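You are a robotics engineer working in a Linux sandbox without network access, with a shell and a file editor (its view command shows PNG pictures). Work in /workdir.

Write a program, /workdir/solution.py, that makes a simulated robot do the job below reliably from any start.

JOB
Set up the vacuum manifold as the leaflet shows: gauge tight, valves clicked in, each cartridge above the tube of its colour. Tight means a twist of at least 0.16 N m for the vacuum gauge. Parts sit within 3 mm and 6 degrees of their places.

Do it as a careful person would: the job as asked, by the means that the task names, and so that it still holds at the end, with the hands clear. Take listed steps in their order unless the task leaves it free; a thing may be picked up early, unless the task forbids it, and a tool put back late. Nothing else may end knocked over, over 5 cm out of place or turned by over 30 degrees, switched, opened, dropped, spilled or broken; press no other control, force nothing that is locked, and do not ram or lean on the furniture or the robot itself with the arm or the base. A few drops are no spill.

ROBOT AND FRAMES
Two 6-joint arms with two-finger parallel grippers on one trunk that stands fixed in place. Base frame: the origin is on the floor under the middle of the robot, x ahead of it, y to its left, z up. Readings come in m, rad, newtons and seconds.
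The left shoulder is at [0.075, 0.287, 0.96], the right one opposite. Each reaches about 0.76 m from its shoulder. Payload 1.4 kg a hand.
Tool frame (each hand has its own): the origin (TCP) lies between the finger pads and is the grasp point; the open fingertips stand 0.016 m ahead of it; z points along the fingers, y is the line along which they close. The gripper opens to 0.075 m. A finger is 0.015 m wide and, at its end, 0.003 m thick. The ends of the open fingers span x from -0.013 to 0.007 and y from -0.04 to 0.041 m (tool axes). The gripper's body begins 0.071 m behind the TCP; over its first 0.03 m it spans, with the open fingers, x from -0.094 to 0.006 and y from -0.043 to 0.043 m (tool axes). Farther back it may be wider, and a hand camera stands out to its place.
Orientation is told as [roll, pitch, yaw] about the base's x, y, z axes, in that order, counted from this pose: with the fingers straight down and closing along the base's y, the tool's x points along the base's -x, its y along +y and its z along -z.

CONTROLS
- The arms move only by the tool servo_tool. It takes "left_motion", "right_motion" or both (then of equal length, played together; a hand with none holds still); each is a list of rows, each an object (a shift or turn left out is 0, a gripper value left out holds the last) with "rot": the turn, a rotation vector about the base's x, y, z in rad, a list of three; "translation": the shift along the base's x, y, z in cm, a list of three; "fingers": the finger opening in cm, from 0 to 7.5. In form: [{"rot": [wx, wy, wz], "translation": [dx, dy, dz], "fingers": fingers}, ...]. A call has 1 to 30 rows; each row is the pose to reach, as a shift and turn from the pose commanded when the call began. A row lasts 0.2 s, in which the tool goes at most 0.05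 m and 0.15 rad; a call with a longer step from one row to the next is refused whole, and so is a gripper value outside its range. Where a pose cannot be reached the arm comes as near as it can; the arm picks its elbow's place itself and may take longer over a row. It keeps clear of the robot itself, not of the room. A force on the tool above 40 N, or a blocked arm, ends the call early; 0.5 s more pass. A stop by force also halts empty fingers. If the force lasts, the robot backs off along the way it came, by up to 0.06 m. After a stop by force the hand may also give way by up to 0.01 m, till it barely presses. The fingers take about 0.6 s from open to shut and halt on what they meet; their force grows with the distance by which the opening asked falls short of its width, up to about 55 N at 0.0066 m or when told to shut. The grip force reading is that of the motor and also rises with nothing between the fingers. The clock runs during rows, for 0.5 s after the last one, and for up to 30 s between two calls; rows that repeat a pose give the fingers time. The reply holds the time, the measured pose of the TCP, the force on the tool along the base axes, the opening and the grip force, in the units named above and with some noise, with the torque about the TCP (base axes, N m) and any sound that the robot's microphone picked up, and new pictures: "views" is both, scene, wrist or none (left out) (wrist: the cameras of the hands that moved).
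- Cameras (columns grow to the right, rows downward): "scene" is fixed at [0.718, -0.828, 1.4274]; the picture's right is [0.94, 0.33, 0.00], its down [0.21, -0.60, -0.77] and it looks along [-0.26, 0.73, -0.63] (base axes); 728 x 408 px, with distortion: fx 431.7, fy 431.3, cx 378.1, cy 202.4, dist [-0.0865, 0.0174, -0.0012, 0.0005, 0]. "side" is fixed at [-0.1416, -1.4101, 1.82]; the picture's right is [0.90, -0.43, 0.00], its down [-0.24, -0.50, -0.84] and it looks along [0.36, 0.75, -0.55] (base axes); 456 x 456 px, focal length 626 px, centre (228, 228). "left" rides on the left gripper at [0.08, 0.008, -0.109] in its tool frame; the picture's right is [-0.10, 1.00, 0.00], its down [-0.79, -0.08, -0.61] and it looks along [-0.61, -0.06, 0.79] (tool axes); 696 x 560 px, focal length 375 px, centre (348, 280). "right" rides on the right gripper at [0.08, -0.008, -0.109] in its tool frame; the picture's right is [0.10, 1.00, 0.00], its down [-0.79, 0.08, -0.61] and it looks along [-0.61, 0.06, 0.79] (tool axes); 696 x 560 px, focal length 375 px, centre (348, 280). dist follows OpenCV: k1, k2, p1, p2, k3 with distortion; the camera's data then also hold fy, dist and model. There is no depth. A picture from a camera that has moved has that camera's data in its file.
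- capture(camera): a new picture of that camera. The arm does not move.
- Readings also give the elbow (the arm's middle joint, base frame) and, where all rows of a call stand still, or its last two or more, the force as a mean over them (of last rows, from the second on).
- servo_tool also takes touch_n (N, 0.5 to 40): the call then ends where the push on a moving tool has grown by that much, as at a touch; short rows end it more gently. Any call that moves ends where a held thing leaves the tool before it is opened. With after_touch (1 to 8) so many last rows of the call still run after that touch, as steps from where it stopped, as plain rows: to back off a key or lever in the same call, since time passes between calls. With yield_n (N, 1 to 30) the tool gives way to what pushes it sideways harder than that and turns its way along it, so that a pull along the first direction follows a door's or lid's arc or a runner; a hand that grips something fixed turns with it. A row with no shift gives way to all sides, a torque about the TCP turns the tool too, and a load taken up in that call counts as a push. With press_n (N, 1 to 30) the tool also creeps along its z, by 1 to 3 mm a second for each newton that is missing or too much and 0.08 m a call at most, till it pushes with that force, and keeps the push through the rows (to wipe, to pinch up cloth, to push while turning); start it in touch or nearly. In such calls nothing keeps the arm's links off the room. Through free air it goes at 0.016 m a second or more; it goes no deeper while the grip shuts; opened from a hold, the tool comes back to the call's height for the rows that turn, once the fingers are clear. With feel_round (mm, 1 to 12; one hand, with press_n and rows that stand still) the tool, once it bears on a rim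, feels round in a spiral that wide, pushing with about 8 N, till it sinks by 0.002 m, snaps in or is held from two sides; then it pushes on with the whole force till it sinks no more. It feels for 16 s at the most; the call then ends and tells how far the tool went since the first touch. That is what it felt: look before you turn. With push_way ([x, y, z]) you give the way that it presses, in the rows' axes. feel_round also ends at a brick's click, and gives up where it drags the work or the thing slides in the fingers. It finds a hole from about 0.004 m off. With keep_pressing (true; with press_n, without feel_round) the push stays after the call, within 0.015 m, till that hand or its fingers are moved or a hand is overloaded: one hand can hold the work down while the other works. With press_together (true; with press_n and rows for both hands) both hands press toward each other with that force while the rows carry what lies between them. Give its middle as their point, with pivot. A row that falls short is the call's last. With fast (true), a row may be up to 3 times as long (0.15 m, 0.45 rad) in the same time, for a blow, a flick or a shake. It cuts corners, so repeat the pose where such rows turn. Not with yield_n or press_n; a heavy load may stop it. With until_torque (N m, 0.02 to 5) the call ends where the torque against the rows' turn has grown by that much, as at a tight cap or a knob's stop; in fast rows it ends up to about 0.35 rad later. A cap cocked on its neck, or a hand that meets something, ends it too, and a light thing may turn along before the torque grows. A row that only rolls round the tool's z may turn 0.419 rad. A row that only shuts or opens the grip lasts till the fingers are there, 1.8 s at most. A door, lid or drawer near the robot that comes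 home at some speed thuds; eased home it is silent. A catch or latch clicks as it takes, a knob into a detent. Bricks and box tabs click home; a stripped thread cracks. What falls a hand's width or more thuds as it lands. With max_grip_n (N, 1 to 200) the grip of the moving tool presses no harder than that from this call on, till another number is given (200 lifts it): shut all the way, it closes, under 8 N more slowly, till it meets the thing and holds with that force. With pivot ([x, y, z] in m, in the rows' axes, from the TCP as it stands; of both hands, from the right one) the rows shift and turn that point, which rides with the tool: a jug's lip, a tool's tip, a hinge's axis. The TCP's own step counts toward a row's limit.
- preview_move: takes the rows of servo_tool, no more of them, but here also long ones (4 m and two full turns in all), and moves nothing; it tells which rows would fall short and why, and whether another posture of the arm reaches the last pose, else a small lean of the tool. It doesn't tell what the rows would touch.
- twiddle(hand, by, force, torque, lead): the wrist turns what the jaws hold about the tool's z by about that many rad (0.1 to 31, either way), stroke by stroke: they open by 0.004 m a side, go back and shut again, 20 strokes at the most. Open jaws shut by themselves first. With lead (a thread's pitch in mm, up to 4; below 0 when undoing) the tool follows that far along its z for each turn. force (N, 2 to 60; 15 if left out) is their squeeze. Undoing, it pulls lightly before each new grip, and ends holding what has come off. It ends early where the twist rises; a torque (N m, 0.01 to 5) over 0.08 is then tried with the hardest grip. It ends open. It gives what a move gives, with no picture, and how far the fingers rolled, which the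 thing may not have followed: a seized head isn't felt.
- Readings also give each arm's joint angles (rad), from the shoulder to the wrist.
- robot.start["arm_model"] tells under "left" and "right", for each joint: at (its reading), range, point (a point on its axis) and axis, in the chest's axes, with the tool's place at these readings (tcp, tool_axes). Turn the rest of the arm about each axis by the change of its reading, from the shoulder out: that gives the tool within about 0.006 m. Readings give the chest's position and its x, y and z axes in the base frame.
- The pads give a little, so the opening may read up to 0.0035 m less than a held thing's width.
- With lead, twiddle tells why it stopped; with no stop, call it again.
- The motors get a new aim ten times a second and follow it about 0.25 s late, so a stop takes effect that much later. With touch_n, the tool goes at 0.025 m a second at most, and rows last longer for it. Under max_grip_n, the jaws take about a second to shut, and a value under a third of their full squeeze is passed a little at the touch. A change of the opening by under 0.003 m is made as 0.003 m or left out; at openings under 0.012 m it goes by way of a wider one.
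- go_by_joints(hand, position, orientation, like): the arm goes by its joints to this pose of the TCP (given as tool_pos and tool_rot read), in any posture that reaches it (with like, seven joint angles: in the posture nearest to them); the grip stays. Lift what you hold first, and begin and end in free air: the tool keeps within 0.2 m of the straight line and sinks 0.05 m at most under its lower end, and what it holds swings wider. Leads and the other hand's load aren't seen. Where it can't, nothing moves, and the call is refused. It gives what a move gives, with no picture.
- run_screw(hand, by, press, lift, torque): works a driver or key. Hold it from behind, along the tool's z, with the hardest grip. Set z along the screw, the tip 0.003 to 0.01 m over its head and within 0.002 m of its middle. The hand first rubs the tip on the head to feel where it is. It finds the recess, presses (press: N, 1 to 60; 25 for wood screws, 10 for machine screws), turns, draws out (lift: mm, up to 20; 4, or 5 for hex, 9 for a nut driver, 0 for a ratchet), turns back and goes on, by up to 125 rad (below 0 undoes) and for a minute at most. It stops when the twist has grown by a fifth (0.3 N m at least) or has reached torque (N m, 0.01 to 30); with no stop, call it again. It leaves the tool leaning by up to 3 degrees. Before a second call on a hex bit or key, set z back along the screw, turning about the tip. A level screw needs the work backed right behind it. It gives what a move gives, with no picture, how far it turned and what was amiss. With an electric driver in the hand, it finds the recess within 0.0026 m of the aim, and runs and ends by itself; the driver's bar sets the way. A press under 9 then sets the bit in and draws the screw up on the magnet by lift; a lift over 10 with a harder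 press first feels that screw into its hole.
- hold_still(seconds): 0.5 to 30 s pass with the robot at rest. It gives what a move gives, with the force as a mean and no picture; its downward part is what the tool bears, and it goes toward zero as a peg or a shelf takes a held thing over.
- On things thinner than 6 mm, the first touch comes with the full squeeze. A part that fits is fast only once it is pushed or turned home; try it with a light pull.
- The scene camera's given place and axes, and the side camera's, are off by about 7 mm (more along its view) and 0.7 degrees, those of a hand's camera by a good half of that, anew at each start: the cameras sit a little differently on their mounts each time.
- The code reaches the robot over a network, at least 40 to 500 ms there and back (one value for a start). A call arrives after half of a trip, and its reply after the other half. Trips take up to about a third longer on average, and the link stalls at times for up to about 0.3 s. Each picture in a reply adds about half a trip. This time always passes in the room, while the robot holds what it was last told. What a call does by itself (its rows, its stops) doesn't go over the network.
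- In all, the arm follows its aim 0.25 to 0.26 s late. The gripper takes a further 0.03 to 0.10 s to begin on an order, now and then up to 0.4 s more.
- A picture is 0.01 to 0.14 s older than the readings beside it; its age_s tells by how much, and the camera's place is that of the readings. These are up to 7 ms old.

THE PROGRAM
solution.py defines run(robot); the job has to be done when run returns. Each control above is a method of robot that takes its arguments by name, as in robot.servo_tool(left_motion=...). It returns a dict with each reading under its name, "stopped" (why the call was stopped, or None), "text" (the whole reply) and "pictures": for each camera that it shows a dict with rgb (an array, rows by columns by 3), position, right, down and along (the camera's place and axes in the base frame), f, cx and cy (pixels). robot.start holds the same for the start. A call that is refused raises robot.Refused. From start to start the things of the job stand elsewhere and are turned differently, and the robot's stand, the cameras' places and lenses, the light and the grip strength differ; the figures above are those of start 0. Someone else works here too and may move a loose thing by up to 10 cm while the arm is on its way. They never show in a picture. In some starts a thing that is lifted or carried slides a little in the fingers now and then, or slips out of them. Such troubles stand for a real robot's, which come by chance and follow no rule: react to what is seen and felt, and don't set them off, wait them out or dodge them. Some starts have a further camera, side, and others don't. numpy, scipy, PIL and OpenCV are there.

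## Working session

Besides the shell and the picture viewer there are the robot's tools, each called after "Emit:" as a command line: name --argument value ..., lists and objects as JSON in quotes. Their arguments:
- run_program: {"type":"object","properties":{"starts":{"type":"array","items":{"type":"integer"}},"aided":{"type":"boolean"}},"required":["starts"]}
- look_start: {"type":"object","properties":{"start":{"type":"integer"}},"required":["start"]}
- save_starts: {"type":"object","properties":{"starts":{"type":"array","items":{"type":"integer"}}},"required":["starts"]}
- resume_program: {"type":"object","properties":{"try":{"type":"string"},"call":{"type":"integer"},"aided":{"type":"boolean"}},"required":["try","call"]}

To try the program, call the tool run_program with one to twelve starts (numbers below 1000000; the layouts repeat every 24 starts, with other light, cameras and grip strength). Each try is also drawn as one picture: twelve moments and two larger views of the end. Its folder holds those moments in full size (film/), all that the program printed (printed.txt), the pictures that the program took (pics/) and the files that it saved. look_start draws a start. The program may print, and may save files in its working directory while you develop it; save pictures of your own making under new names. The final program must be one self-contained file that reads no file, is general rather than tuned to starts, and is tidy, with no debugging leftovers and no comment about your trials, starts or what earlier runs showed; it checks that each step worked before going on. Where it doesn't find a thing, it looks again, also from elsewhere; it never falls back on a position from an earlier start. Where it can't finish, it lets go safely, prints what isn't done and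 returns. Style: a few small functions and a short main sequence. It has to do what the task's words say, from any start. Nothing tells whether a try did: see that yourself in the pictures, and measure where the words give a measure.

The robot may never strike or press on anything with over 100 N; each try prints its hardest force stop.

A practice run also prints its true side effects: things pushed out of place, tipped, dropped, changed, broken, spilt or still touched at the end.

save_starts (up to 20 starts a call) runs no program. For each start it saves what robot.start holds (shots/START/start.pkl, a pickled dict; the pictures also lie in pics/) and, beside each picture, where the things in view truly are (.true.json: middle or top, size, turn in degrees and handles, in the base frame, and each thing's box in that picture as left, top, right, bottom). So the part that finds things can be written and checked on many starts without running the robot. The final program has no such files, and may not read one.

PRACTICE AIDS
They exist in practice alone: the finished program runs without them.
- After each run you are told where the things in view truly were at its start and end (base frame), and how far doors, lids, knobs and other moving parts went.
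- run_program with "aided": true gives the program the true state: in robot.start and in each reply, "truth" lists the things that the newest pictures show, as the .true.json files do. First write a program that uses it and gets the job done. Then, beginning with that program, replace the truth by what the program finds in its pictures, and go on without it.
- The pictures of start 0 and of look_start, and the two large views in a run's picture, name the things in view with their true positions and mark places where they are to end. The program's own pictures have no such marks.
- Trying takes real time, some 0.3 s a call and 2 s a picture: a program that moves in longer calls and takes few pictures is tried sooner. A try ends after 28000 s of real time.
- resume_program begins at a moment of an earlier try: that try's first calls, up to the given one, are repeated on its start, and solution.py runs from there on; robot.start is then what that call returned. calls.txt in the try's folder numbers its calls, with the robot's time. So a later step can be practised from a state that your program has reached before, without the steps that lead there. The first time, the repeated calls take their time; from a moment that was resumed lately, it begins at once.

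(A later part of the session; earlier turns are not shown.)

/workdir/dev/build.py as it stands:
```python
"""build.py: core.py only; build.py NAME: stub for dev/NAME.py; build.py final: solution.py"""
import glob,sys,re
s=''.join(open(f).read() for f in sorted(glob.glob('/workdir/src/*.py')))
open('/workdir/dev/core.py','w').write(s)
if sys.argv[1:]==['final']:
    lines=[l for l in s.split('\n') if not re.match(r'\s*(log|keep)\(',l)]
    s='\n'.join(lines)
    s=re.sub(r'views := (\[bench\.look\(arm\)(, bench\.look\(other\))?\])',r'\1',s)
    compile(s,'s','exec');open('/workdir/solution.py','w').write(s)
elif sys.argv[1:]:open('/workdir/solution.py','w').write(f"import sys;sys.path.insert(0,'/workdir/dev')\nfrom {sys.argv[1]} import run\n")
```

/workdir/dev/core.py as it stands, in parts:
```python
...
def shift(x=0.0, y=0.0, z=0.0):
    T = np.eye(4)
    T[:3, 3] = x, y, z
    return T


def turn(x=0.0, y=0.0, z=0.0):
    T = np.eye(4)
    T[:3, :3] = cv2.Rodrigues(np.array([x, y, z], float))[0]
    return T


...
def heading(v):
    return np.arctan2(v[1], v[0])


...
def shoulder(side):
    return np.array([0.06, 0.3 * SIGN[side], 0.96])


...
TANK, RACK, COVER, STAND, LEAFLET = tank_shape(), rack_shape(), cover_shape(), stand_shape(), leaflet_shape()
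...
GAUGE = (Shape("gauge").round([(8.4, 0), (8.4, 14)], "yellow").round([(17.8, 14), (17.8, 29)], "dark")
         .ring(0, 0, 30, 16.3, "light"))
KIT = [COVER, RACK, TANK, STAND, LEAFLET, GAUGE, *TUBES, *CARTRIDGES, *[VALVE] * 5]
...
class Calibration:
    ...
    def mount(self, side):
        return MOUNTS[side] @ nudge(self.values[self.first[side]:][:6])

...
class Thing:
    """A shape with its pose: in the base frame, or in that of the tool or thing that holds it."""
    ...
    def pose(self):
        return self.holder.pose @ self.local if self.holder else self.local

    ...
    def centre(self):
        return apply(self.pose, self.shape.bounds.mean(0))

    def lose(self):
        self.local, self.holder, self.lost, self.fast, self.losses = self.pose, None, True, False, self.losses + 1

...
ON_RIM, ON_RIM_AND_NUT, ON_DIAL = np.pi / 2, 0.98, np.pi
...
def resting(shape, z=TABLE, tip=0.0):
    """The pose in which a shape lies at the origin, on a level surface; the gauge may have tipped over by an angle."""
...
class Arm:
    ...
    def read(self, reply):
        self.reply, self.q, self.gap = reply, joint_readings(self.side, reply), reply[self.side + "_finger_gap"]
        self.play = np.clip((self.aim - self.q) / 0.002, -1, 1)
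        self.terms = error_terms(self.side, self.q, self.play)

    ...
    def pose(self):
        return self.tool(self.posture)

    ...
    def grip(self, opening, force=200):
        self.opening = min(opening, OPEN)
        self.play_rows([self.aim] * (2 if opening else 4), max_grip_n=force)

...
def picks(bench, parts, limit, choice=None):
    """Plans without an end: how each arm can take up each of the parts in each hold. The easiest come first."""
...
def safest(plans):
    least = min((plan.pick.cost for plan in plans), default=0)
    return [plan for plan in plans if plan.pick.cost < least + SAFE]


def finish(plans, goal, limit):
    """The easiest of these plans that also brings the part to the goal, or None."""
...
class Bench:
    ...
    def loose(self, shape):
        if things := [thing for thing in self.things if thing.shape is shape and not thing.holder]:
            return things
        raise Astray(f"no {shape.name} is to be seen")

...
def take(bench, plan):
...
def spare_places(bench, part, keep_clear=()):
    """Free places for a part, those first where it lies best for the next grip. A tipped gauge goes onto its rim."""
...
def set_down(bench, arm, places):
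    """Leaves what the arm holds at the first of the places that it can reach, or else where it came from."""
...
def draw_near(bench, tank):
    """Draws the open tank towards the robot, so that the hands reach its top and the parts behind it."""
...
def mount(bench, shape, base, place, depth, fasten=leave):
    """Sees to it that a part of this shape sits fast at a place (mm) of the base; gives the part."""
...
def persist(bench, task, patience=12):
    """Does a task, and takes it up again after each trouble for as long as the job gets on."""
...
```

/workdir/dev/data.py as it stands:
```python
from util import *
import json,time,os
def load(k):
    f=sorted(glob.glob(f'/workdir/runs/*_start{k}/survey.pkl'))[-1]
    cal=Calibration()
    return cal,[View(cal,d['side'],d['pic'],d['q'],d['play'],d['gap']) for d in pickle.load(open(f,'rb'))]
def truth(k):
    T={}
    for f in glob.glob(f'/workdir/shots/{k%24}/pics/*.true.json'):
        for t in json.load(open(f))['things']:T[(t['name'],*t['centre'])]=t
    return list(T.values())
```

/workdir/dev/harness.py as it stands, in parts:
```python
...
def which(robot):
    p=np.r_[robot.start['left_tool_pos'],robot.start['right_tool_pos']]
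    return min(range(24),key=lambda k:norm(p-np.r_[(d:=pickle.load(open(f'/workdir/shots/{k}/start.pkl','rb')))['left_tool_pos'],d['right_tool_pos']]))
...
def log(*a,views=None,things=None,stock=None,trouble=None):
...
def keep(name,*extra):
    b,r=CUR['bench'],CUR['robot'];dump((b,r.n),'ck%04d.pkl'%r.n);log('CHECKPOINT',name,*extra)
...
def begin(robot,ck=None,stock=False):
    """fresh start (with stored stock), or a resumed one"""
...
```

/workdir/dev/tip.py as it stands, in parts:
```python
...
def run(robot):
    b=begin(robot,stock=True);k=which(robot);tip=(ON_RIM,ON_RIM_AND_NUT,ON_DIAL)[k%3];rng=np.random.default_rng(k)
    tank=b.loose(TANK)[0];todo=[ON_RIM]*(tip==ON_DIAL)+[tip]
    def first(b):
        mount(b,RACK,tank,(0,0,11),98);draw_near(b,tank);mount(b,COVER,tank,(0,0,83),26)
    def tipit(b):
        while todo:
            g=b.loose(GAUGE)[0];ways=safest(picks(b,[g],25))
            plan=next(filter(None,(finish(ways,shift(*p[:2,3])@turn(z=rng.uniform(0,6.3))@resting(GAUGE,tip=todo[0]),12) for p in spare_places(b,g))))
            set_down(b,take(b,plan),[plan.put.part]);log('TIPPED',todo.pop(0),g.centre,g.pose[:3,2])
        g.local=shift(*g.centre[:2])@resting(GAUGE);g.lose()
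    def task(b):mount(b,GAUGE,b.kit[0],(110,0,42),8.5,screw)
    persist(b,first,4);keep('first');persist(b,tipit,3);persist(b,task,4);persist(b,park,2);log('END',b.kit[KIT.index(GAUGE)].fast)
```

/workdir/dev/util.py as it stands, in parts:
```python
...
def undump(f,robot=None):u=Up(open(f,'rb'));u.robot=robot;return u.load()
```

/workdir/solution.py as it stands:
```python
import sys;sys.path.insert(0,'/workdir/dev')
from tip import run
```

```bash
cd /workdir; for k in 18 4 3 5; do echo == $k; sed -n '/CHECKPOINT first/,$p' runs/044_start$k/log.txt | grep -vE "settle|twist|lowered" | cut -c1-170; done
```

```text
== 18
[93 258s 515s 23s] CHECKPOINT first
[93 258s 516s 24s] plan gauge left 4.37 [0 0 22] 0.33 3.6
[95 268s 527s 24s] spot 0.91 131 [-0.709 0.708 0.016] [-0 -0 0]
[100 282s 542s 24s] grip 34.7 [-0.088 -0.697 0.179]
[102 284s 547s 24s] in hand 34.7 0.96 139 [-0.907 0.176 0.055] [-0.093 -0.001 -0.031]
[108 299s 572s 25s] set down gauge [0.44 0.288 0.758]
[108 299s 572s 25s] TIPPED 1.57 [0.44 0.288 0.758] [-0.81 0.586 0]
[108 299s 572s 25s] CHECKPOINT mount gauge
[108 299s 572s 25s] TROUBLE Astray no gauge is to be seen @ loose<fetch<mount<task<persist
[160 427s 736s 39s] found gauge 0.79 [0.44 0.289 0.758] 0 [0.3 1.3 3.6]
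[160 427s 737s 41s] found blue tube 0.57 [0.416 -0.232 0.785] 1 [0.4 -0.8 1.3]
[160 427s 739s 43s] stock 25 missing ()
[160 427s 742s 45s] CHECKPOINT mount gauge
[160 427s 742s 46s] plan gauge left 2.11 [0 0 22] 0.51 0.26
[163 454s 766s 46s] spot 0.99 131 [0.7 1.2 0] [-0.002 -0.002 0.798]
[168 468s 779s 46s] grip 34.4 [0.623 0.187 0.957]
[170 470s 784s 46s] in hand 34.4 0.95 161 [2.1 0.2 0.4] [-0.132 -0.723 -0.062]
[175 488s 818s 49s] line up 0.87 (0.79) [-3.1 -0.1 0.5] [-0.1 1.9 -0] vs plan [-1.1 -0 1.1]
[180 500s 837s 49s] line up 0.83 (0.8) [-0.153 -0.065 -0.991] [-0.225 0.048 -0.041] vs plan [-1.3 0.1 1.2]
[188 528s 884s 49s] stroke 4 1
[193 534s 895s 49s] seated gauge False 0.91 133 [-0.2 0.9 3] [0.421 0.207 0]
[193 534s 895s 49s] CHECKPOINT mount gauge
[193 534s 896s 50s] plan gauge right 0.26 [0 0 22] 0.18 0.079
[196 546s 908s 50s] spot 0.77 146 [0.9 -2.9 0] [-0.003 0.004 -0.003]
[199 553s 915s 50s] grip 34.6 [-0.8 0.9 -1.2]
[199 553s 915s 50s] stroke 23 12
[256 718s 1154s 52s] seated gauge True 0.78 149 [-0.032 0.118 -0.5] [-0.607 -0.157 -0]
[257 722s 1158s 52s] END True
== 4
[82 244s 461s 19s] CHECKPOINT first
[82 244s 462s 20s] plan gauge left 0.88 [0 0 22] 0.33 0.17
[84 252s 473s 20s] spot 0.76 158 [0 2 -0] [-0.004 -0.006 0.002]
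[87 261s 482s 20s] grip 35 [-0.199 0.645 0.332]
[89 264s 488s 21s] in hand 35 0.63 192 [-0.448 0.392 0.558] [-0.2 -1.9 -0]
[95 278s 512s 21s] set down gauge [0.42 0.425 0.755]
[95 278s 512s 21s] TIPPED 0.98 [0.42 0.425 0.755] [0.782 -0.278 0.557]
[95 278s 512s 21s] CHECKPOINT mount gauge
[95 278s 512s 21s] TROUBLE Astray no gauge is to be seen @ loose<fetch<mount<task<persist
[147 420s 702s 43s] found gauge 0.65 [0.418 0.426 0.755] 0.56 [-1.6 0.7 0.6]
[147 420s 703s 44s] found green tube 0.65 [0.468 -0.277 0.784] 1 [-2 -0.3 0.1]
[147 420s 703s 45s] found blue tube 0.56 [0.469 -0.155 0.785] 1 [-1.1 1.1 1]
[147 420s 704s 45s] found purple tube 0.59 [0.469 -0.195 0.784] 1 [-1 1.2 -0.3]
[147 420s 709s 51s] found valve 0.6 [0.531 -0.337 0.747] 0 [-2.1 -0.8 -0.1]
[147 420s 709s 51s] stock 25 missing ()
[147 420s 712s 53s] CHECKPOINT mount gauge
[147 420s 712s 53s] plan gauge left 0.89 [0 0 22] 0.33 0.42
[150 460s 745s 54s] spot 0.84 156 [1 -1.5 0] [0.001 0.003 -0.461]
[153 468s 753s 54s] grip 34.7 [0.041 -0.035 0.453]
[155 471s 759s 54s] in hand 34.7 0.8 190 [0.957 0.289 0.321] [-0.166 0.269 -0.012]
[160 488s 793s 56s] line up 0.67 (0.57) [0.559 -0.569 -0.924] [-0.1 -2 0.1] vs plan [-0.511 -0.652 -0.243]
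[166 513s 838s 58s] stroke 18 7
[238 709s 1128s 59s] seated gauge True 0.8 155 [-0.843 0.107 -0.269] [-0.2 -0.463 0]
[239 714s 1133s 59s] END True
== 3
[77 231s 446s 40s] CHECKPOINT first
[77 231s 447s 41s] plan gauge left 1.64 [0 0 22] 0.51 0.23
[79 239s 458s 41s] spot 0.81 167 [-1.1 2.4 -0] [-0.006 -0.002 -0.006]
[82 247s 466s 41s] grip 34.6 [-0.307 0.675 -0.45]
[84 249s 471s 41s] in hand 34.6 0.6 123 [-1.3 0.2 2.1] [-0.1 -3.1 -0.2]
[90 264s 497s 41s] set down gauge [0.438 0.345 0.758]
[90 264s 497s 41s] TIPPED 1.57 [0.438 0.345 0.758] [0.079 0.997 0]
[90 264s 497s 41s] CHECKPOINT mount gauge
[90 264s 497s 41s] TROUBLE Astray no gauge is to be seen @ loose<fetch<mount<task<persist
[142 389s 667s 57s] found gauge 0.79 [0.44 0.345 0.758] -0 [1.6 -0.1 3.4]
[142 389s 671s 61s] stock 25 missing ()
[142 389s 673s 63s] CHECKPOINT mount gauge
[142 389s 674s 64s] plan gauge left 1.67 [0 0 22] 0.51 0.96
[144 410s 693s 64s] spot 0.71 105 [-2.2 -1 0] [0.001 -0 0.647]
[147 418s 700s 64s] grip 34.7 [0.936 -0.293 0.587]
[149 420s 705s 64s] in hand 34.7 0.72 121 [-2 -0 2.6] [0 -4 -0.1]
[155 444s 747s 67s] line up 0.71 (0.66) [0.7 0.8 1.9] [0.52 -0.339 -0.03] vs plan [0.051 0.192 0.114]
[163 472s 796s 67s] stroke 18 7
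[235 652s 1065s 68s] seated gauge True 0.78 164 [-1.3 0.1 -0.2] [-0.25 -0.341 -0]
[236 657s 1070s 68s] END True
== 5
[101 260s 476s 20s] CHECKPOINT first
[101 260s 477s 21s] plan gauge left 2.22 [0 0 22] 0.33 0.42
[103 269s 487s 21s] spot 0.89 121 [-2.2 0.5 0] [-0.001 0.001 -0.001]
[107 279s 499s 21s] grip 34.7 [0.7 -1.3 0.4]
[109 281s 504s 22s] in hand 34.7 1 145 [-1.5 -0 -0.1] [-0.1 -1.5 -0.1]
[115 295s 528s 22s] set down gauge [0.439 0.28 0.758]
[115 295s 528s 22s] TIPPED 1.57 [0.439 0.28 0.758] [-0.994 -0.105 0]
```

```bash
cd /workdir; for k in 48 62 60 71 69 65 53 51 59 54 52; do echo == $k; grep -E "TROUBLE|END|swept|STOP" runs/043_start$k/log.txt | cut -c1-170; done
```

```text
== 48
[487 1438s 2569s 218s] TROUBLE Astray the valve isn't where it was @ spot<approach<grasp<take<relocate<fetch<mount<assemble<persist
[590 1754s 2948s 266s] TROUBLE Astray the valve isn't where it was @ spot<approach<grasp<take<relocate<fetch<mount<assemble<persist
[640 1925s 3150s 298s] TROUBLE Trouble something holds the right arm back @ settle<approach<grasp<take<relocate<fetch<mount<assemble<persist
[648 1955s 3198s 310s] TROUBLE Trouble something holds the right arm back @ settle<approach<grasp<take<relocate<fetch<mount<assemble<persist
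[888 2667s 4267s 398s] TROUBLE Trouble the tank lies otherwise than it seemed @ approach<push_end<push_back<assemble<persist
[909 2743s 4352s 411s] END ()
== 62
[611 1750s 3000s 267s] TROUBLE Trouble the yellow cartridge lies otherwise than it seemed @ approach<grasp<take<relocate<fetch<mount<assemble<persist
[617 1774s 3035s 276s] STOP stopped in row 4 (right hand): the held thing left the tool; the commanded pose is now the measured one
[618 1775s 3036s 276s] TROUBLE Astray the right arm was stopped: stopped in row 4 (right hand): the held thing left the tool; the commanded pose is now the measured one @
[853 2479s 4015s 365s] END ()
== 60
[525 1419s 2642s 251s] swept valve [0.042 0.017 -0.014] [0.04 0.117 -0.992]
[525 1419s 2642s 251s] TROUBLE Astray the valve had to be swept nearer @ sweep<relocate<fetch<mount<assemble<persist
[623 1691s 2997s 292s] swept red cartridge [0 0.045 -0.019] [0.017 0.262 -0.965]
[623 1691s 2997s 292s] TROUBLE Astray the red cartridge had to be swept nearer @ sweep<relocate<fetch<mount<assemble<persist
[891 2415s 4113s 393s] END ()
== 71
[801 2082s 3612s 293s] END ()
== 69
[419 1332s 2505s 128s] TROUBLE NoWay the purple tube doesn't go in @ insert<mount<assemble<persist
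[773 2355s 3971s 227s] swept valve [-0.042 -0.017 -0.014] [0.635 0.392 -0.666]
[773 2355s 3971s 227s] TROUBLE Astray the valve had to be swept nearer @ sweep<relocate<fetch<mount<assemble<persist
[823 2508s 4124s 247s] TROUBLE Trouble the green cartridge lies otherwise than it seemed @ approach<grasp<take<relocate<fetch<mount<assemble<persist
[944 2859s 4654s 287s] TROUBLE Trouble the green cartridge lies otherwise than it seemed @ approach<grasp<take<relocate<fetch<mount<assemble<persist
[1104 3359s 5386s 353s] END ()
== 65
[371 930s 1907s 157s] TROUBLE Trouble the valve lies otherwise than it seemed @ approach<grasp<take<fetch<mount<assemble<persist
[423 1063s 2099s 169s] TROUBLE Astray the valve isn't where it was @ spot<approach<grasp<take<fetch<mount<assemble<persist
[694 1756s 3037s 252s] TROUBLE Trouble the valve lies otherwise than it seemed @ approach<grasp<take<fetch<mount<assemble<persist
[862 2182s 3719s 300s] TROUBLE Astray the cover isn't where it was @ line_up<insert<mount<assemble<persist
[939 2394s 4031s 326s] END ()
== 53
[554 1611s 2815s 188s] TROUBLE Astray the valve isn't where it was @ spot<approach<grasp<take<fetch<mount<assemble<persist
[871 2566s 4160s 284s] END ()
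== 51
[800 2145s 3691s 311s] END ()
== 59
[334 901s 1833s 132s] TROUBLE Astray the valve isn't where it was @ spot<approach<grasp<take<fetch<mount<assemble<persist
[583 1593s 2798s 200s] TROUBLE Astray the valve isn't where it was @ spot<approach<grasp<take<fetch<mount<assemble<persist
[906 2518s 4165s 305s] END ()
== 54
[599 1564s 2819s 260s] TROUBLE Astray the red cartridge isn't where it was @ spot<approach<grasp<take<fetch<mount<assemble<persist
[838 2209s 3751s 341s] END ()
== 52
[230 613s 1337s 127s] TROUBLE Astray the cover isn't where it was @ spot<approach<grasp<take<fetch<mount<assemble<persist
[816 2224s 3743s 288s] END ()
```

```bash
cd /workdir; grep -n "purple tube" runs/043_start69/log.txt | head; awk '/CHECKPOINT mount purple tube/{f=1} f{print} /CHECKPOINT mount cover/{if(f)exit}' runs/043_start69/log.txt | grep -v settle | cut -c1-150 | awk 'NR<=45 || NR>=125'
```

```text
7:[50 120s 401s 42s] found purple tube 0.71 [0.546 -0.246 0.783] 1 [0 -0 0]
103:[191 551s 1233s 112s] CHECKPOINT mount purple tube
104:[191 551s 1233s 112s] plan purple tube right 0.62 [0 0 68] 0.18 0.15
285:[419 1332s 2505s 128s] TROUBLE NoWay the purple tube doesn't go in @ insert<mount<assemble<persist
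293:[434 1376s 2566s 130s] set down purple tube [0.545 -0.325 0.783]
294:[434 1376s 2566s 130s] CHECKPOINT mount purple tube
295:[434 1376s 2566s 130s] plan purple tube right 0.54 [0 0 68] 0.18 0.074
311:[463 1457s 2670s 136s] seated purple tube True 0.25 113 [0.701 -0.087 0.497] [0.051 -0.342 -0]
[191 551s 1233s 112s] CHECKPOINT mount purple tube
[191 551s 1233s 112s] plan purple tube right 0.62 [0 0 68] 0.18 0.15
[193 557s 1238s 112s] spot 0.8 70 [5.1 -2.4 -0] [0.003 -0.002 0.333]
[197 568s 1247s 112s] grip 15.1 [0.298 0.137 0.217]
[199 571s 1251s 113s] in hand 15.1 0.81 106 [5.7 0.3 -4.3] [-0.2 5.3 0.1]
[204 587s 1276s 116s] line up 0.67 (0.8) [1.7 0.1 0.6] [-0.1 -1.3 0.2] vs plan [-0.903 0.247 0.731]
[208 601s 1295s 117s]   lowered 45.8 False [0.3 0.8 48.1] [0.114 -0.302 -0.245]
[209 604s 1300s 117s]   lowered 45.8 True [-1.9 -1.5 41.6] [-0.249 0.327 -0.368]
[210 610s 1310s 117s]   lowered 3 False [2.9 1 4.2] [-0.044 -0.729 0.061]
[211 613s 1316s 117s]   lowered 3 True [2.6 0.5 3.3] [0.018 -0.651 -0.305]
[214 622s 1331s 117s]   lowered 45.8 False [3.3 -1 48.2] [-0.119 -0.143 -0.092]
[215 625s 1336s 117s]   lowered 45.8 True [-0.8 -2 41] [-0.252 0.744 -0.374]
[216 631s 1346s 117s]   lowered 3 False [2.9 1.4 3.9] [0.05 -0.599 0.2]
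[217 634s 1353s 117s]   lowered 3 True [2 2.2 3.1] [0.157 -0.292 -0.06]
[222 650s 1379s 117s]   lowered 45.8 False [1.4 1.1 47.1] [0.019 -0.056 -0.123]
[223 653s 1384s 117s]   lowered 45.8 True [-0.7 -1.7 42.2] [-0.335 0.661 -0.35]
[224 659s 1395s 117s]   lowered 3 False [4 1.3 3.7] [0.171 -0.491 0.147]
[225 662s 1403s 117s]   lowered 3 True [2.6 2.3 3] [0.119 -0.452 -0.048]
[230 678s 1427s 117s]   lowered 45.8 False [0.5 0.7 48.3] [0.065 -0.073 0.183]
[231 681s 1433s 117s]   lowered 45.8 True [-1.8 -2.6 44.7] [-0.602 0.481 -0.094]
[232 687s 1443s 117s]   lowered 3 False [1.9 1.1 4] [0.144 -0.669 -0.014]
[233 690s 1449s 117s]   lowered 3 True [1.7 1 3.4] [0.058 -0.546 0.153]
[238 706s 1472s 117s]   lowered 45.8 False [-1 0.4 47.5] [0.214 0.001 -0.098]
[239 709s 1478s 117s]   lowered 45.8 True [-2.7 -0.5 44] [-0.025 0.234 -0.219]
[240 715s 1488s 117s]   lowered 3 False [2.3 1.8 4.5] [0.27 -0.831 -0.168]
[241 718s 1496s 117s]   lowered 3 True [1.6 0.9 3.8] [0.086 -0.641 0.022]
[246 734s 1518s 117s]   lowered 45.8 False [-0.4 0.2 48.6] [0.335 -0.087 -0.2]
[247 737s 1524s 117s]   lowered 45.8 True [-1.5 -1.9 42.2] [0.125 0.446 -0.46]
[248 743s 1533s 117s]   lowered 3 False [2.5 0 4.6] [0.375 -0.606 -0.173]
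[249 746s 1538s 117s]   lowered 3 True [1.8 -0.7 4] [0.153 -0.512 -0.19]
[253 758s 1558s 117s]   lowered 45.8 False [2.6 -3.1 48.6] [-0.048 -0.193 -0.222]
[254 762s 1563s 117s]   lowered 45.8 True [-0.8 -2.4 44.4] [-0.051 0.551 -0.305]
[255 767s 1574s 117s]   lowered 3 False [3.6 -0.8 4.7] [0.223 -0.604 -0.028]
[256 771s 1580s 117s]   lowered 3 True [3 0.3 4.6] [0.339 -0.576 -0.19]
[262 788s 1612s 120s] line up 0.65 (0.76) [1.4 -1.2 1.1] [-0.247 -0.815 0.211] vs plan [-0.775 0.192 0.163]
[265 799s 1628s 121s]   lowered 45.8 False [0 -1 46.2] [-0.075 0.169 0.075]
[266 802s 1634s 121s]   lowered 45.8 True [-0.9 -0.3 42.6] [-0.1 0.247 -0.068]
[267 808s 1645s 121s]   lowered 3 False [3.5 -0 4.3] [0.115 -0.655 0.105]
[268 811s 1652s 121s]   lowered 3 True [2.5 1.6 4.1] [0.099 -0.641 0.163]
[272 823s 1672s 121s]   lowered 45.8 False [2.6 -1.1 47.2] [0.012 -0.104 -0.202]
[273 827s 1679s 121s]   lowered 45.8 True [-0.1 -2.2 41.6] [-0.281 0.449 -0.189]
[274 832s 1690s 121s]   lowered 3 False [4.7 -0.4 4.7] [0.028 -0.59 0.075]
[275 836s 1697s 121s]   lowered 3 True [3.6 -0.5 4.3] [-0.008 -0.343 -0.172]
[279 848s 1719s 121s]   lowered 45.8 False [2.1 -0.4 47] [-0.136 -0.01 0.042]
[280 851s 1726s 121s]   lowered 45.8 True [-0.9 -0.8 41.8] [-0.326 0.62 -0.231]
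[434 1376s 2566s 130s] set down purple tube [0.545 -0.325 0.783]
[434 1376s 2566s 130s] CHECKPOINT mount purple tube
[434 1376s 2566s 130s] plan purple tube right 0.54 [0 0 68] 0.18 0.074
[436 1379s 2570s 131s] spot 0.85 72 [4.9 -0.2 -0] [0.001 0 0.035]
[441 1394s 2582s 131s] grip 14.8 [0.4 -1.2 -0.8]
[443 1397s 2586s 131s] in hand 14.8 0.9 93 [3.6 -0 -4.6] [0 4.5 0]
[449 1420s 2619s 135s] line up 0.64 (0.73) [3.5 -0.4 -0] [0.4 -2.6 -0] vs plan [-0.064 -0.091 0.916]
[453 1430s 2634s 135s] line up 0.67 (0.73) [0.4 -1.1 -0.6] [-0.1 -1.6 -0.1] vs plan [1.3 0 0.6]
[456 1441s 2647s 135s]   lowered 45.8 False [0.1 -1.9 44.9] [-0.151 0.128 -0.309]
[457 1444s 2652s 135s]   lowered 45.8 True [-1 0.3 41.7] [-0.025 0.407 -0.304]
[458 1450s 2661s 135s]   lowered 3 False [0.307 0.794 0.808] [0.031 -0.232 0.017]
[463 1457s 2670s 136s] seated purple tube True 0.25 113 [0.701 -0.087 0.497] [0.051 -0.342 -0]
[463 1457s 2670s 136s] CHECKPOINT mount cover
```

```bash
cd /workdir/dev; python3 - <<'E'
s=open('tip.py').read()
s=s.replace("ways=safest(picks(b,[g],25))","ways=picks(b,[g],25);ways=safest([w for w in ways if todo[0]!=ON_DIAL or w.hold.grip[2,2]>.7])")
s=s.replace("turn(z=rng.uniform(0,6.3))","turn(z=heading(p[:3,3]-shoulder('left'))+rng.uniform(-.3,.3))")
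s=s.replace("todo=[ON_RIM]*(tip==ON_DIAL)+[tip]","todo=[ON_RIM]*(tip==ON_DIAL)+[tip]")
s=s.replace("""            plan=next(filter(None,(finish(ways,shift(*p[:2,3])@turn(z=heading(p[:3,3]-shoulder('left'))+rng.uniform(-.3,.3))@resting(GAUGE,tip=todo[0]),12) for p in spare_places(b,g))))""",
"""            plan=next(filter(None,(finish(ways,shift(*p[:2,3])@turn(z=heading(p[:3,3]-shoulder('left'))+rng.uniform(-.3,.3))@resting(GAUGE,tip=min(todo[0],2.8)),14) for p in spare_places(b,g))))""")
s=s.replace("w.hold.grip[2,2]>.7","w.hold.grip[2,2]>.6")
open('tip.py','w').write(s)
E
cat tip.py; cat > gs5.py <<'E'
from data import *
b,n=undump('/workdir/runs/044_start5/ck0101.pkl');rng=np.random.default_rng(0)
todo=[ON_RIM,ON_DIAL]
while todo:
    g=b.loose(GAUGE)[0];ways=picks(b,[g],25);ways=safest([w for w in ways if todo[0]!=ON_DIAL or w.hold.grip[2,2]>.6]);print(len(ways))
    plan=next(filter(None,(finish(ways,shift(*p[:2,3])@turn(z=heading(p[:3,3]-shoulder('left'))+rng.uniform(-.3,.3))@resting(GAUGE,tip=min(todo[0],2.8)),14) for p in spare_places(b,g))))
    g.local=plan.put.part;print(todo.pop(0),plan.cost,g.pose)
E
OMP_NUM_THREADS=1 python3 gs5.py; python3 build.py tip
```

```text
from harness import *
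def run(robot):
    b=begin(robot,stock=True);k=which(robot);tip=(ON_RIM,ON_RIM_AND_NUT,ON_DIAL)[k%3];rng=np.random.default_rng(k)
    tank=b.loose(TANK)[0];todo=[ON_RIM]*(tip==ON_DIAL)+[tip]
    def first(b):
        mount(b,RACK,tank,(0,0,11),98);draw_near(b,tank);mount(b,COVER,tank,(0,0,83),26)
    def tipit(b):
        while todo:
            g=b.loose(GAUGE)[0];ways=picks(b,[g],25);ways=safest([w for w in ways if todo[0]!=ON_DIAL or w.hold.grip[2,2]>.6])
            plan=next(filter(None,(finish(ways,shift(*p[:2,3])@turn(z=heading(p[:3,3]-shoulder('left'))+rng.uniform(-.3,.3))@resting(GAUGE,tip=min(todo[0],2.8)),14) for p in spare_places(b,g))))
            set_down(b,take(b,plan),[plan.put.part]);log('TIPPED',todo.pop(0),g.centre,g.pose[:3,2])
        g.local=shift(*g.centre[:2])@resting(GAUGE);g.lose()
    def task(b):mount(b,GAUGE,b.kit[0],(110,0,42),8.5,screw)
    persist(b,first,4);keep('first');persist(b,tipit,3);persist(b,task,4);persist(b,park,2);log('END',b.kit[KIT.index(GAUGE)].fast)
10Traceback (most recent call last):
  File "/workdir/dev/gs5.py", line 6, in <module>
    plan=next(filter(None,(finish(ways,shift(*p[:2,3])@turn(z=heading(p[:3,3]-shoulder('left'))+rng.uniform(-.3,.3))@resting(GAUGE,tip=min(todo[0],2.8)),14) for p in spare_places(b,g))))
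StopIteration
```

```bash
cd /workdir/dev; cat > tip.py <<'E'
from harness import *
def plan_tip(b,g,tip,rng):
    ways=[w for w in picks(b,[g],8) if tip<2 or w.hold.grip[2,2]>.6]
    for p in itertools.islice(spare_places(b,g),150 if ways else 0):
        plan=finish(ways,shift(*p[:2,3])@turn(z=rng.uniform(0,6.3))@resting(GAUGE,tip=tip),14)
        if plan and (tip>2 or any(w.hold.grip[2,2]>.6 for w in picks(b,[Thing(GAUGE,plan.put.part)],4))):return plan
def run(robot):
    b=begin(robot,stock=True);k=which(robot);rng=np.random.default_rng(k)
    tank=b.loose(TANK)[0];todo=[ON_RIM,2.9]
    def first(b):
        mount(b,RACK,tank,(0,0,11),98);draw_near(b,tank);mount(b,COVER,tank,(0,0,83),26)
    def tipit(b):
        while todo:
            g=b.loose(GAUGE)[0];plan=plan_tip(b,g,todo[0],rng)
            set_down(b,take(b,plan),[plan.put.part]);log('TIPPED',todo.pop(0),g.centre,g.pose[:3,2])
        g.local=shift(*g.centre[:2])@resting(GAUGE);g.lose()
    def task(b):mount(b,GAUGE,b.kit[0],(110,0,42),8.5,screw)
    persist(b,first,4);keep('first');persist(b,tipit,3);persist(b,task,4);persist(b,park,2);log('END',b.kit[KIT.index(GAUGE)].fast)
E
cat > gs5.py <<'E'
from tip import *
for k,n in (5,101),(3,77):
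    b,n=undump('/workdir/runs/044_start%d/ck%04d.pkl'%(k,n));rng=np.random.default_rng(k)
    for tip in ON_RIM,2.9:
        g=b.loose(GAUGE)[0];plan=plan_tip(b,g,tip,rng)
        g.local=plan.put.part;print(tip,plan.cost,g.pose[:3,2:].T)
E
OMP_NUM_THREADS=1 python3 gs5.py; python3 build.py tip
```

```text
Traceback (most recent call last):
  File "/workdir/dev/gs5.py", line 6, in <module>
    g.local=plan.put.part;print(tip,plan.cost,g.pose[:3,2:].T)
            ^^^^^^^^
AttributeError: 'NoneType' object has no attribute 'put'
```

```bash
cd /workdir/dev; sed -i 's/picks(b,\[g\],8)/picks(b,[g],12)/; s/plan.put.part)\],4)/plan.put.part)],8)/' tip.py; OMP_NUM_THREADS=1 python3 gs5.py; python3 build.py tip
```

```text
1.5707963267948966 1.4247802538319951 [[-0.0414 -0.9991  0.    ]
 [ 0.4035  0.4225  0.7578]]
2.9 7.362997987833976 [[-0.107  -0.214  -0.971 ]
 [ 0.4274  0.4329  0.7724]]
1.5707963267948966 1.1253884031891306 [[-0.27    0.9629  0.    ]
 [ 0.4422  0.3636  0.7578]]
2.9 7.660843685919054 [[-0.0728  0.2279 -0.971 ]
 [ 0.4294  0.4006  0.7724]]
```

Emit:
run_program --starts '[5,3]'

```text
start 5: the program crashed; ended at 286 s after 111 calls; force stops 0; side effects: none; picture: runs/045_start5/film.png
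truly, at the start (base frame, m): collection rack middle [0.424, 0.077, 0.786], turned -84.0 degrees; manifold cover middle [0.588, 0.303, 0.765], turned -75.0 degrees; collection tube middle [0.545, -0.34, 0.783], turned -90.0 degrees; sorbent cartridge middle [0.362, -0.043, 0.748], turned -20.0 degrees; collection tube middle [0.545, -0.22, 0.783], turned -90.0 degrees; sorbent cartridge middle [0.454, -0.217, 0.748], turned -16.0 degrees; collection tube middle [0.545, -0.38, 0.783], turned -90.0 degrees; sorbent cartridge middle [0.584, -0.422, 0.748], turned 102.0 degrees; collection tube middle [0.545, -0.26, 0.783], turned -90.0 degrees; sorbent cartridge middle [0.641, 0.086, 0.748], turned -170.0 degrees; collection tube middle [0.545, -0.3, 0.783], turned -90.0 degrees; sorbent cartridge middle [0.545, -0.469, 0.748], turned 112.0 degrees; vacuum gauge middle [0.462, 0.271, 0.755], turned -162.0 degrees; flow valve middle [0.696, -0.118, 0.747], turned 72.0 degrees; flow valve middle [0.641, -0.26, 0.747], turned 144.0 degrees; flow valve middle [0.41, -0.315, 0.747], turned 152.0 degrees
truly, at the end (base frame, m): collection rack middle [0.42, -0.004, 0.797], turned -91.0 degrees; manifold cover middle [0.421, -0.005, 0.848], turned -91.0 degrees; collection tube middle [0.545, -0.34, 0.783], turned -90.0 degrees; sorbent cartridge middle [0.424, -0.436, 0.748], turned -104.0 degrees; collection tube middle [0.545, -0.22, 0.783], turned -90.0 degrees; sorbent cartridge middle [0.454, -0.217, 0.748], turned -16.0 degrees; collection tube middle [0.545, -0.38, 0.783], turned -90.0 degrees; sorbent cartridge middle [0.584, -0.422, 0.748], turned 102.0 degrees; collection tube middle [0.545, -0.26, 0.783], turned -90.0 degrees; sorbent cartridge middle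 [0.641, 0.086, 0.748], turned -170.0 degrees; collection tube middle [0.545, -0.3, 0.783], turned -90.0 degrees; sorbent cartridge middle [0.545, -0.469, 0.748], turned 112.0 degrees; vacuum gauge middle [0.461, 0.271, 0.755], turned -162.0 degrees; flow valve middle [0.696, -0.118, 0.747], turned 72.0 degrees; flow valve middle [0.641, -0.26, 0.747], turned 144.0 degrees; flow valve middle [0.41, -0.315, 0.747], turned 152.0 degrees
Traceback (most recent call last):
  File "/workdir/dev/tip.py", line 18, in run
    persist(b,first,4);keep('first');persist(b,tipit,3);persist(b,task,4);persist(b,park,2);log('END',b.kit[KIT.index(GAUGE)].fast)
                                     ~~~~~~~^^^^^^^^^^^
  File "/workdir/dev/core.py", line 2000, in persist
    return task(bench)
  File "/workdir/dev/tip.py", line 15, in tipit
    set_down(b,take(b,plan),[plan.put.part]);log('TIPPED',todo.pop(0),g.centre,g.pose[:3,2])
               ~~~~^^^^^^^^
  File "/workdir/dev/core.py", line 1510, in take
    part = plan.part
           ^^^^^^^^^
AttributeError: 'NoneType' object has no attribute 'part'

start 3: the program ran to its end; ended at 861 s after 313 calls; force stops 0; side effects: none; picture: runs/045_start3/film.png
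truly, at the start (base frame, m): collection rack middle [0.396, 0.06, 0.786], turned -85.0 degrees; manifold cover middle [0.504, 0.416, 0.765], turned -170.0 degrees; collection tube middle [0.525, -0.296, 0.783], turned -92.0 degrees; sorbent cartridge middle [0.643, -0.268, 0.748], turned 128.0 degrees; collection tube middle [0.53, -0.176, 0.783], turned -92.0 degrees; sorbent cartridge middle [0.637, -0.161, 0.748], turned -18.0 degrees; collection tube middle [0.524, -0.336, 0.783], turned -92.0 degrees; sorbent cartridge middle [0.618, -0.367, 0.748], turned 159.0 degrees; collection tube middle [0.528, -0.216, 0.783], turned -92.0 degrees; sorbent cartridge middle [0.439, -0.308, 0.748], turned -172.0 degrees; collection tube middle [0.527, -0.256, 0.783], turned -92.0 degrees; sorbent cartridge middle [0.375, -0.16, 0.748], turned 98.0 degrees; vacuum gauge middle [0.611, 0.156, 0.755], turned 85.0 degrees; flow valve middle [0.613, -0.005, 0.747], turned 4.0 degrees; flow valve middle [0.542, -0.429, 0.747], turned -69.0 degrees; flow valve middle [0.307, 0.002, 0.747], turned -164.0 degrees
truly, at the end (base frame, m): collection rack middle [0.419, 0.051, 0.797], turned -89.0 degrees; manifold cover middle [0.418, 0.052, 0.848], turned -89.0 degrees; collection tube middle [0.525, -0.296, 0.783], turned -92.0 degrees; sorbent cartridge middle [0.643, -0.268, 0.748], turned 128.0 degrees; collection tube middle [0.53, -0.176, 0.783], turned -92.0 degrees; sorbent cartridge middle [0.637, -0.161, 0.748], turned -18.0 degrees; collection tube middle [0.524, -0.336, 0.783], turned -92.0 degrees; sorbent cartridge middle [0.618, -0.367, 0.748], turned 159.0 degrees; collection tube middle [0.528, -0.216, 0.783], turned -92.0 degrees; sorbent cartridge middle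 [0.439, -0.308, 0.748], turned -172.0 degrees; collection tube middle [0.527, -0.256, 0.783], turned -92.0 degrees; sorbent cartridge middle [0.375, -0.16, 0.748], turned 98.0 degrees; vacuum gauge middle [0.419, -0.058, 0.879], turned 90.0 degrees; flow valve middle [0.613, -0.005, 0.747], turned 4.0 degrees; flow valve middle [0.542, -0.429, 0.747], turned -69.0 degrees; flow valve middle [0.307, 0.002, 0.747], turned -164.0 degrees
task: no gauge is to be seen
task: the gauge isn't where it was
```

```bash
cd /workdir; for k in 3; do echo == $k; sed -n '/CHECKPOINT first/,$p' runs/045_start$k/log.txt | grep -vE "settle|twist|lowered" | cut -c1-170; done; grep -h twist runs/045_start3/log.txt runs/043_start52/log.txt| cut -c1-150 | tail -22
```

```text
== 3
[82 234s 386s 32s] CHECKPOINT first
[82 234s 391s 37s] plan gauge left 1.13 [0 0 22] 0.51 0.23
[84 246s 402s 37s] spot 0.84 168 [-1.5 1.8 0] [-0.006 0 -0.005]
[87 253s 409s 37s] grip 34.6 [-0.4 -1.1 -0.2]
[89 256s 414s 37s] in hand 34.6 0.64 120 [0 0.3 2.2] [-0.2 -2.5 0]
[95 271s 435s 37s] set down gauge [0.438 0.378 0.758]
[95 271s 435s 37s] TIPPED 1.57 [0.438 0.378 0.758] [-0.27 0.963 0]
[95 271s 436s 38s] plan gauge left 7.58 [0 0 22] 5.45 1.71
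[97 279s 444s 38s] spot 0.77 123 [0.587 0.097 0.034] [-0.004 -0.001 0.503]
[100 287s 451s 38s] grip 34.7 [0.281 0.643 -0.241]
[102 289s 456s 38s] in hand 34.7 0.72 147 [0.3 0 -2] [-0 -4.9 -0]
[108 303s 476s 38s] set down gauge [0.428 0.404 0.758]
[108 303s 476s 38s] TIPPED 2.9 [0.428 0.404 0.758] [-0.073 0.228 -0.971]
[108 303s 476s 38s] CHECKPOINT mount gauge
[108 303s 476s 38s] TROUBLE Astray no gauge is to be seen @ loose<fetch<mount<task<persist
[155 417s 620s 58s] found gauge 0.89 [0.433 0.401 0.755] -1 [4.8 -2.6 0.5]
[155 417s 622s 60s] stock 22 missing ()
[155 417s 624s 62s] CHECKPOINT mount gauge
[155 417s 625s 63s] plan gauge left 6.01 [0 0 22] 5.45 0.32
[158 448s 646s 63s] spot 0.82 124 [-4 -2.4 0] [0.003 -0.001 -0.01]
[163 462s 657s 63s] grip 34.9 [-2.1 -0.6 -1.5]
[165 465s 661s 63s] in hand 34.9 0.66 137 [-0.3 0.2 -1.5] [-0.3 -3.3 -0]
[171 479s 681s 63s] set down gauge [0.418 0.43 0.76]
[171 479s 681s 63s] plan gauge left 3.12 [0 0 22] 0.51 1.45
[173 485s 688s 64s] spot 0.16 133 [0.228 0.673 -0.008] [0 0 2.6]
[173 485s 688s 64s] TROUBLE Astray the gauge isn't where it was @ spot<approach<grasp<take<fetch<mount<task<persist
[219 599s 814s 76s] found gauge 0.83 [0.413 0.426 0.758] -0 [-4.3 -4.2 -2.4]
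[219 599s 817s 78s] stock 22 missing ()
[219 599s 818s 80s] CHECKPOINT mount gauge
[219 599s 818s 80s] plan gauge left 1.1 [0 0 22] 0.51 0.39
[221 617s 832s 80s] spot 0.47 107 [-1.5 -1.4 0] [0 0 1.7]
[224 624s 839s 80s] grip 34.9 [0.918 -0.74 -0.343]
[226 627s 843s 80s] in hand 34.9 0.77 131 [-2.9 0.2 0.8] [-0.4 -4.8 0.4]
[233 653s 885s 83s] line up 0.62 (0.63) [-1 0.5 -0.5] [0.256 0.397 0.133] vs plan [-0.9 -1.1 -0]
[240 677s 927s 83s] stroke 18 7
[312 855s 1180s 84s] seated gauge True 0.82 166 [-1.2 0.2 -0.2] [-0.216 -0.363 -0]
[313 861s 1184s 84s] END True
[250 703s 959s 83s] twist 0 [0.03 0.04] [0 0] 34.9 [1.5 2 1.2]
[255 716s 977s 83s] twist 0.27 [0.03 0.04] [0.03 0.02] 34.9 [-1.8 -1.4 0.6]
[260 729s 992s 83s] twist 0.54 [0.03 0.04] [-0.06 0.01] 34.7 [-2.1 -1.9 1.3]
[265 742s 1010s 83s] twist 0.81 [0.03 0.04] [0.04 0.03] 34.9 [-0.5 0.2 1.8]
[270 755s 1025s 83s] twist 1.08 [0.03 0.04] [0.05 0.01] 34.9 [-0.866 -0.553 0.53]
[275 768s 1043s 83s] twist 1.35 [0.03 0.04] [0.06 -0.01] 34.9 [-0.917 -0.381 0.927]
[280 781s 1065s 84s] twist 1.62 [0.03 0.04] [0.04 -0.03] 34.7 [0.6 1.2 2]
[285 794s 1086s 84s] twist 1.89 [0.03 0.04] [0.06 0] 34.9 [-1.9 -1.7 1.8]
[290 807s 1107s 84s] twist 2.16 [0.03 0.04] [0.08 0.03] 34.9 [-1.5 -1 1.3]
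[295 820s 1131s 84s] twist 2.44 [0.03 0.04] [0.04 0.03] 34.7 [1.5 2.1 2.7]
[300 833s 1151s 84s] twist 2.71 [0.03 0.04] [0.02 0.12] 34.7 [-1.6 -1.2 2.6]
[305 846s 1168s 84s] twist 2.98 [0.03 0.04] [0.33 0.31] 34.9 [-1 0.3 3.1]
[340 915s 1794s 156s] twist 0 [0.02 0] [-0.02 0.09] 34.7 [0.1 -1.5 2]
[345 930s 1812s 156s] twist 0.35 [0.02 0] [0.05 0] 34.7 [-1.1 -3.3 2.4]
[350 945s 1834s 156s] twist 0.7 [0.02 0] [0.02 0.06] 34.3 [-0.4 -1.9 2.8]
[355 959s 1855s 157s] twist 1.05 [0.02 0] [0.06 0.02] 34.7 [-0.5 -2.5 1.6]
[360 974s 1878s 157s] twist 1.4 [0.02 0] [0.04 -0.01] 34.7 [-0.5 -1.9 2.3]
[365 989s 1903s 157s] twist 1.75 [0.02 0] [0.05 0.06] 34.7 [-0.7 -3.1 1.6]
[370 1003s 1939s 157s] twist 2.1 [0.02 0] [0.02 0.03] 34.3 [0.3 -1.7 -0.3]
[375 1018s 1964s 157s] twist 2.45 [0.02 0] [0.04 0.17] 34.7 [-0.6 -2.5 2.8]
[380 1033s 1985s 157s] twist 2.8 [0.02 0] [0.41 0.47] 35 [-0.3 -1.5 0.2]
```

```bash
cd /workdir/dev; cat build.py; python3 build.py final; wc -l ../solution.py; awk 'length>125{print FILENAME":"FNR": "length": "$0}' ../solution.py; grep -nE "log\(|keep\(|pickle|open\(|truth|workdir" ../solution.py
```

```text
"""build.py: core.py only; build.py NAME: stub for dev/NAME.py; build.py final: solution.py"""
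import glob,sys,re
s=''.join(open(f).read() for f in sorted(glob.glob('/workdir/src/*.py')))
open('/workdir/dev/core.py','w').write(s)
if sys.argv[1:]==['final']:
    lines=[l for l in s.split('\n') if not re.match(r'\s*(log|keep)\(',l)]
    s='\n'.join(lines)
    s=re.sub(r'views := (\[bench\.look\(arm\)(, bench\.look\(other\))?\])',r'\1',s)
    compile(s,'s','exec');open('/workdir/solution.py','w').write(s)
elif sys.argv[1:]:open('/workdir/solution.py','w').write(f"import sys;sys.path.insert(0,'/workdir/dev')\nfrom {sys.argv[1]} import run\n")
1992 ../solution.py
../solution.py:212: 126:         return not self.clear and (norm(rays * along[:, None] - middle, axis=1) < norm(np.ptp(self.bounds, axis=0)) / 2).any()
../solution.py:267: 126:     root = [(x, s * y, z) for x, y, z in ((7, 2, -42), (7, 21, -42), (-56, 2, -42), (-56, 21, -42), (7, 2, -56), (7, 25, -56),
../solution.py:268: 131:                                           (-94, 2, -54), (-94, 25, -54), (7, 2, -71), (7, 25, -71), (-94, 2, -71), (-94, 25, -71))]
../solution.py:280: 126: MOUNTS = {side: frame(np.array([-0.0975 * s, 0.9952, 0]), np.array([-0.6087, -0.0597 * s, 0.7912]), (0.08, 0.008 * s, -0.109))
../solution.py:552: 130:             tinting = cv2.filter2D(values / level, -1, np.array([[-1, -1, 0, 0, 0, 0, 0, 1, 1]]), borderType=cv2.BORDER_REPLICATE)
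../solution.py:678: 128:         keys, codes = sift.detectAndCompute(cv2.cvtColor(view.rgb, cv2.COLOR_RGB2GRAY), cv2.erode(view.free, np.ones((25, 25))))
../solution.py:714: 138:             rgb = cv2.GaussianBlur(cv2.warpPerspective(cv2.blur(view.rgb, (2, 2), anchor=(0, 0)), **warp).astype(np.float32), (0, 0), 0.7)
../solution.py:809: 130:         places += [partial(lying, views, shape, others, BENCH, TABLE, doubt, 8, tip) for tip in (ON_RIM, ON_RIM_AND_NUT, ON_DIAL)]
../solution.py:818: 128:             if thing.match > (0.58 if shape is VALVE else 0.42) and len(found) < count and overlap(thing, others + found) < 0.3:
../solution.py:910: 131:         return posture - self.calibration.error(self.side, error_terms(self.side, posture, np.zeros(6))) - self.residue + self.bias
../solution.py:946: 135:             self.read(self.robot.go_by_joints(hand=self.side, position=list(position), orientation=list(orientation), like=list(like)))
../solution.py:1039: 131:         self.boxes = np.array([extent(apply(thing.pose, list(itertools.product(*thing.shape.bounds.T)))) for thing in self.things])
../solution.py:1077: 134:                 node = ends[0] + part * (ends[1] - ends[0]) + spread * (random.normal(size=6) * 0.6 - (0, 0.8, 0.5, 0, 0, 0)) / levers
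../solution.py:1116: 128:         return [Hold(cost + (lean / 70) ** 2, shift(*point) @ way @ turn(y=np.radians(lean)) @ DOWN @ shift(MM, 0, -depth * MM),
../solution.py:1164: 127:                 yield Station(cost, tool @ shift(z=-short), hold.width / np.cos(yaw) + 20 * MM * abs(np.tan(yaw)), spun, short)
../solution.py:1175: 134:     repeats = [np.exp(-(norm((tool - old)[:3, 3]) / 0.03) ** 2 - (norm(tool[:3, :3] - old[:3, :3]) / 0.5) ** 2) for old in arm.failed]
../solution.py:1220: 126:             if pick := station(room, part.shape, part.pose, hold, limit - hold.cost, ASKEW if part.shape is COVER else lying):
../solution.py:1310: 132:             cost = 8 * abs(z.mean()) + 8 * (1 - framed.mean()) + 2 * (ray[2] + 0.5) ** 2 + 0.4 * norm(posture - arm.posture) ** 0.25
../solution.py:1386: 126:         ways = lying(views, COVER, [other for other in others if other.root is not thing], BENCH, face.pose[2, 3], UPRIGHT, 3)
../solution.py:1399: 133:         loose = sorted((thing for thing in bench.kit if thing.shape is shape and not thing.holder), key=lambda thing: not thing.lost)
../solution.py:1547: 126:         poses = [put.part @ shift(far * x * MM, 0, depth + z * MM) @ turn(y=0.1 * far * dipped) @ turn(x=roll * rolled) @ grip
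../solution.py:1633: 126:     heights = np.array([thing.pose[2, 3] - TABLE + thing.shape.bounds[1, 2] * max(thing.pose[2, 2], 0.2) for thing in others])
../solution.py:1693: 132:             pick = approach(bench, Plan(0, room, part, Hold(0, None, path[0], 0), Station(0, tools[0], 2 * MM, part.pose, 0), None))
../solution.py:1782: 140:     return [Hold(2 * yaw ** 2 + (lean - 1.2) ** 2, before @ turn(z=yaw) @ turn(y=-lean) @ DOWN @ turn(z=spin) @ shift(z=-16 * MM), point, 0)
../solution.py:1791: 143:         return cost if cost == np.inf else cost - 500 * Room(arm, bench.assembly(tank)[1:], [], 0).gaps(arm.reach(tool), 2 * MM).min(initial=1)
../solution.py:1907: 140:     part, seat = next((thing for thing in bench.kit if thing.holder is base and thing.place == place), None), shift(*np.multiply(place, MM))
```

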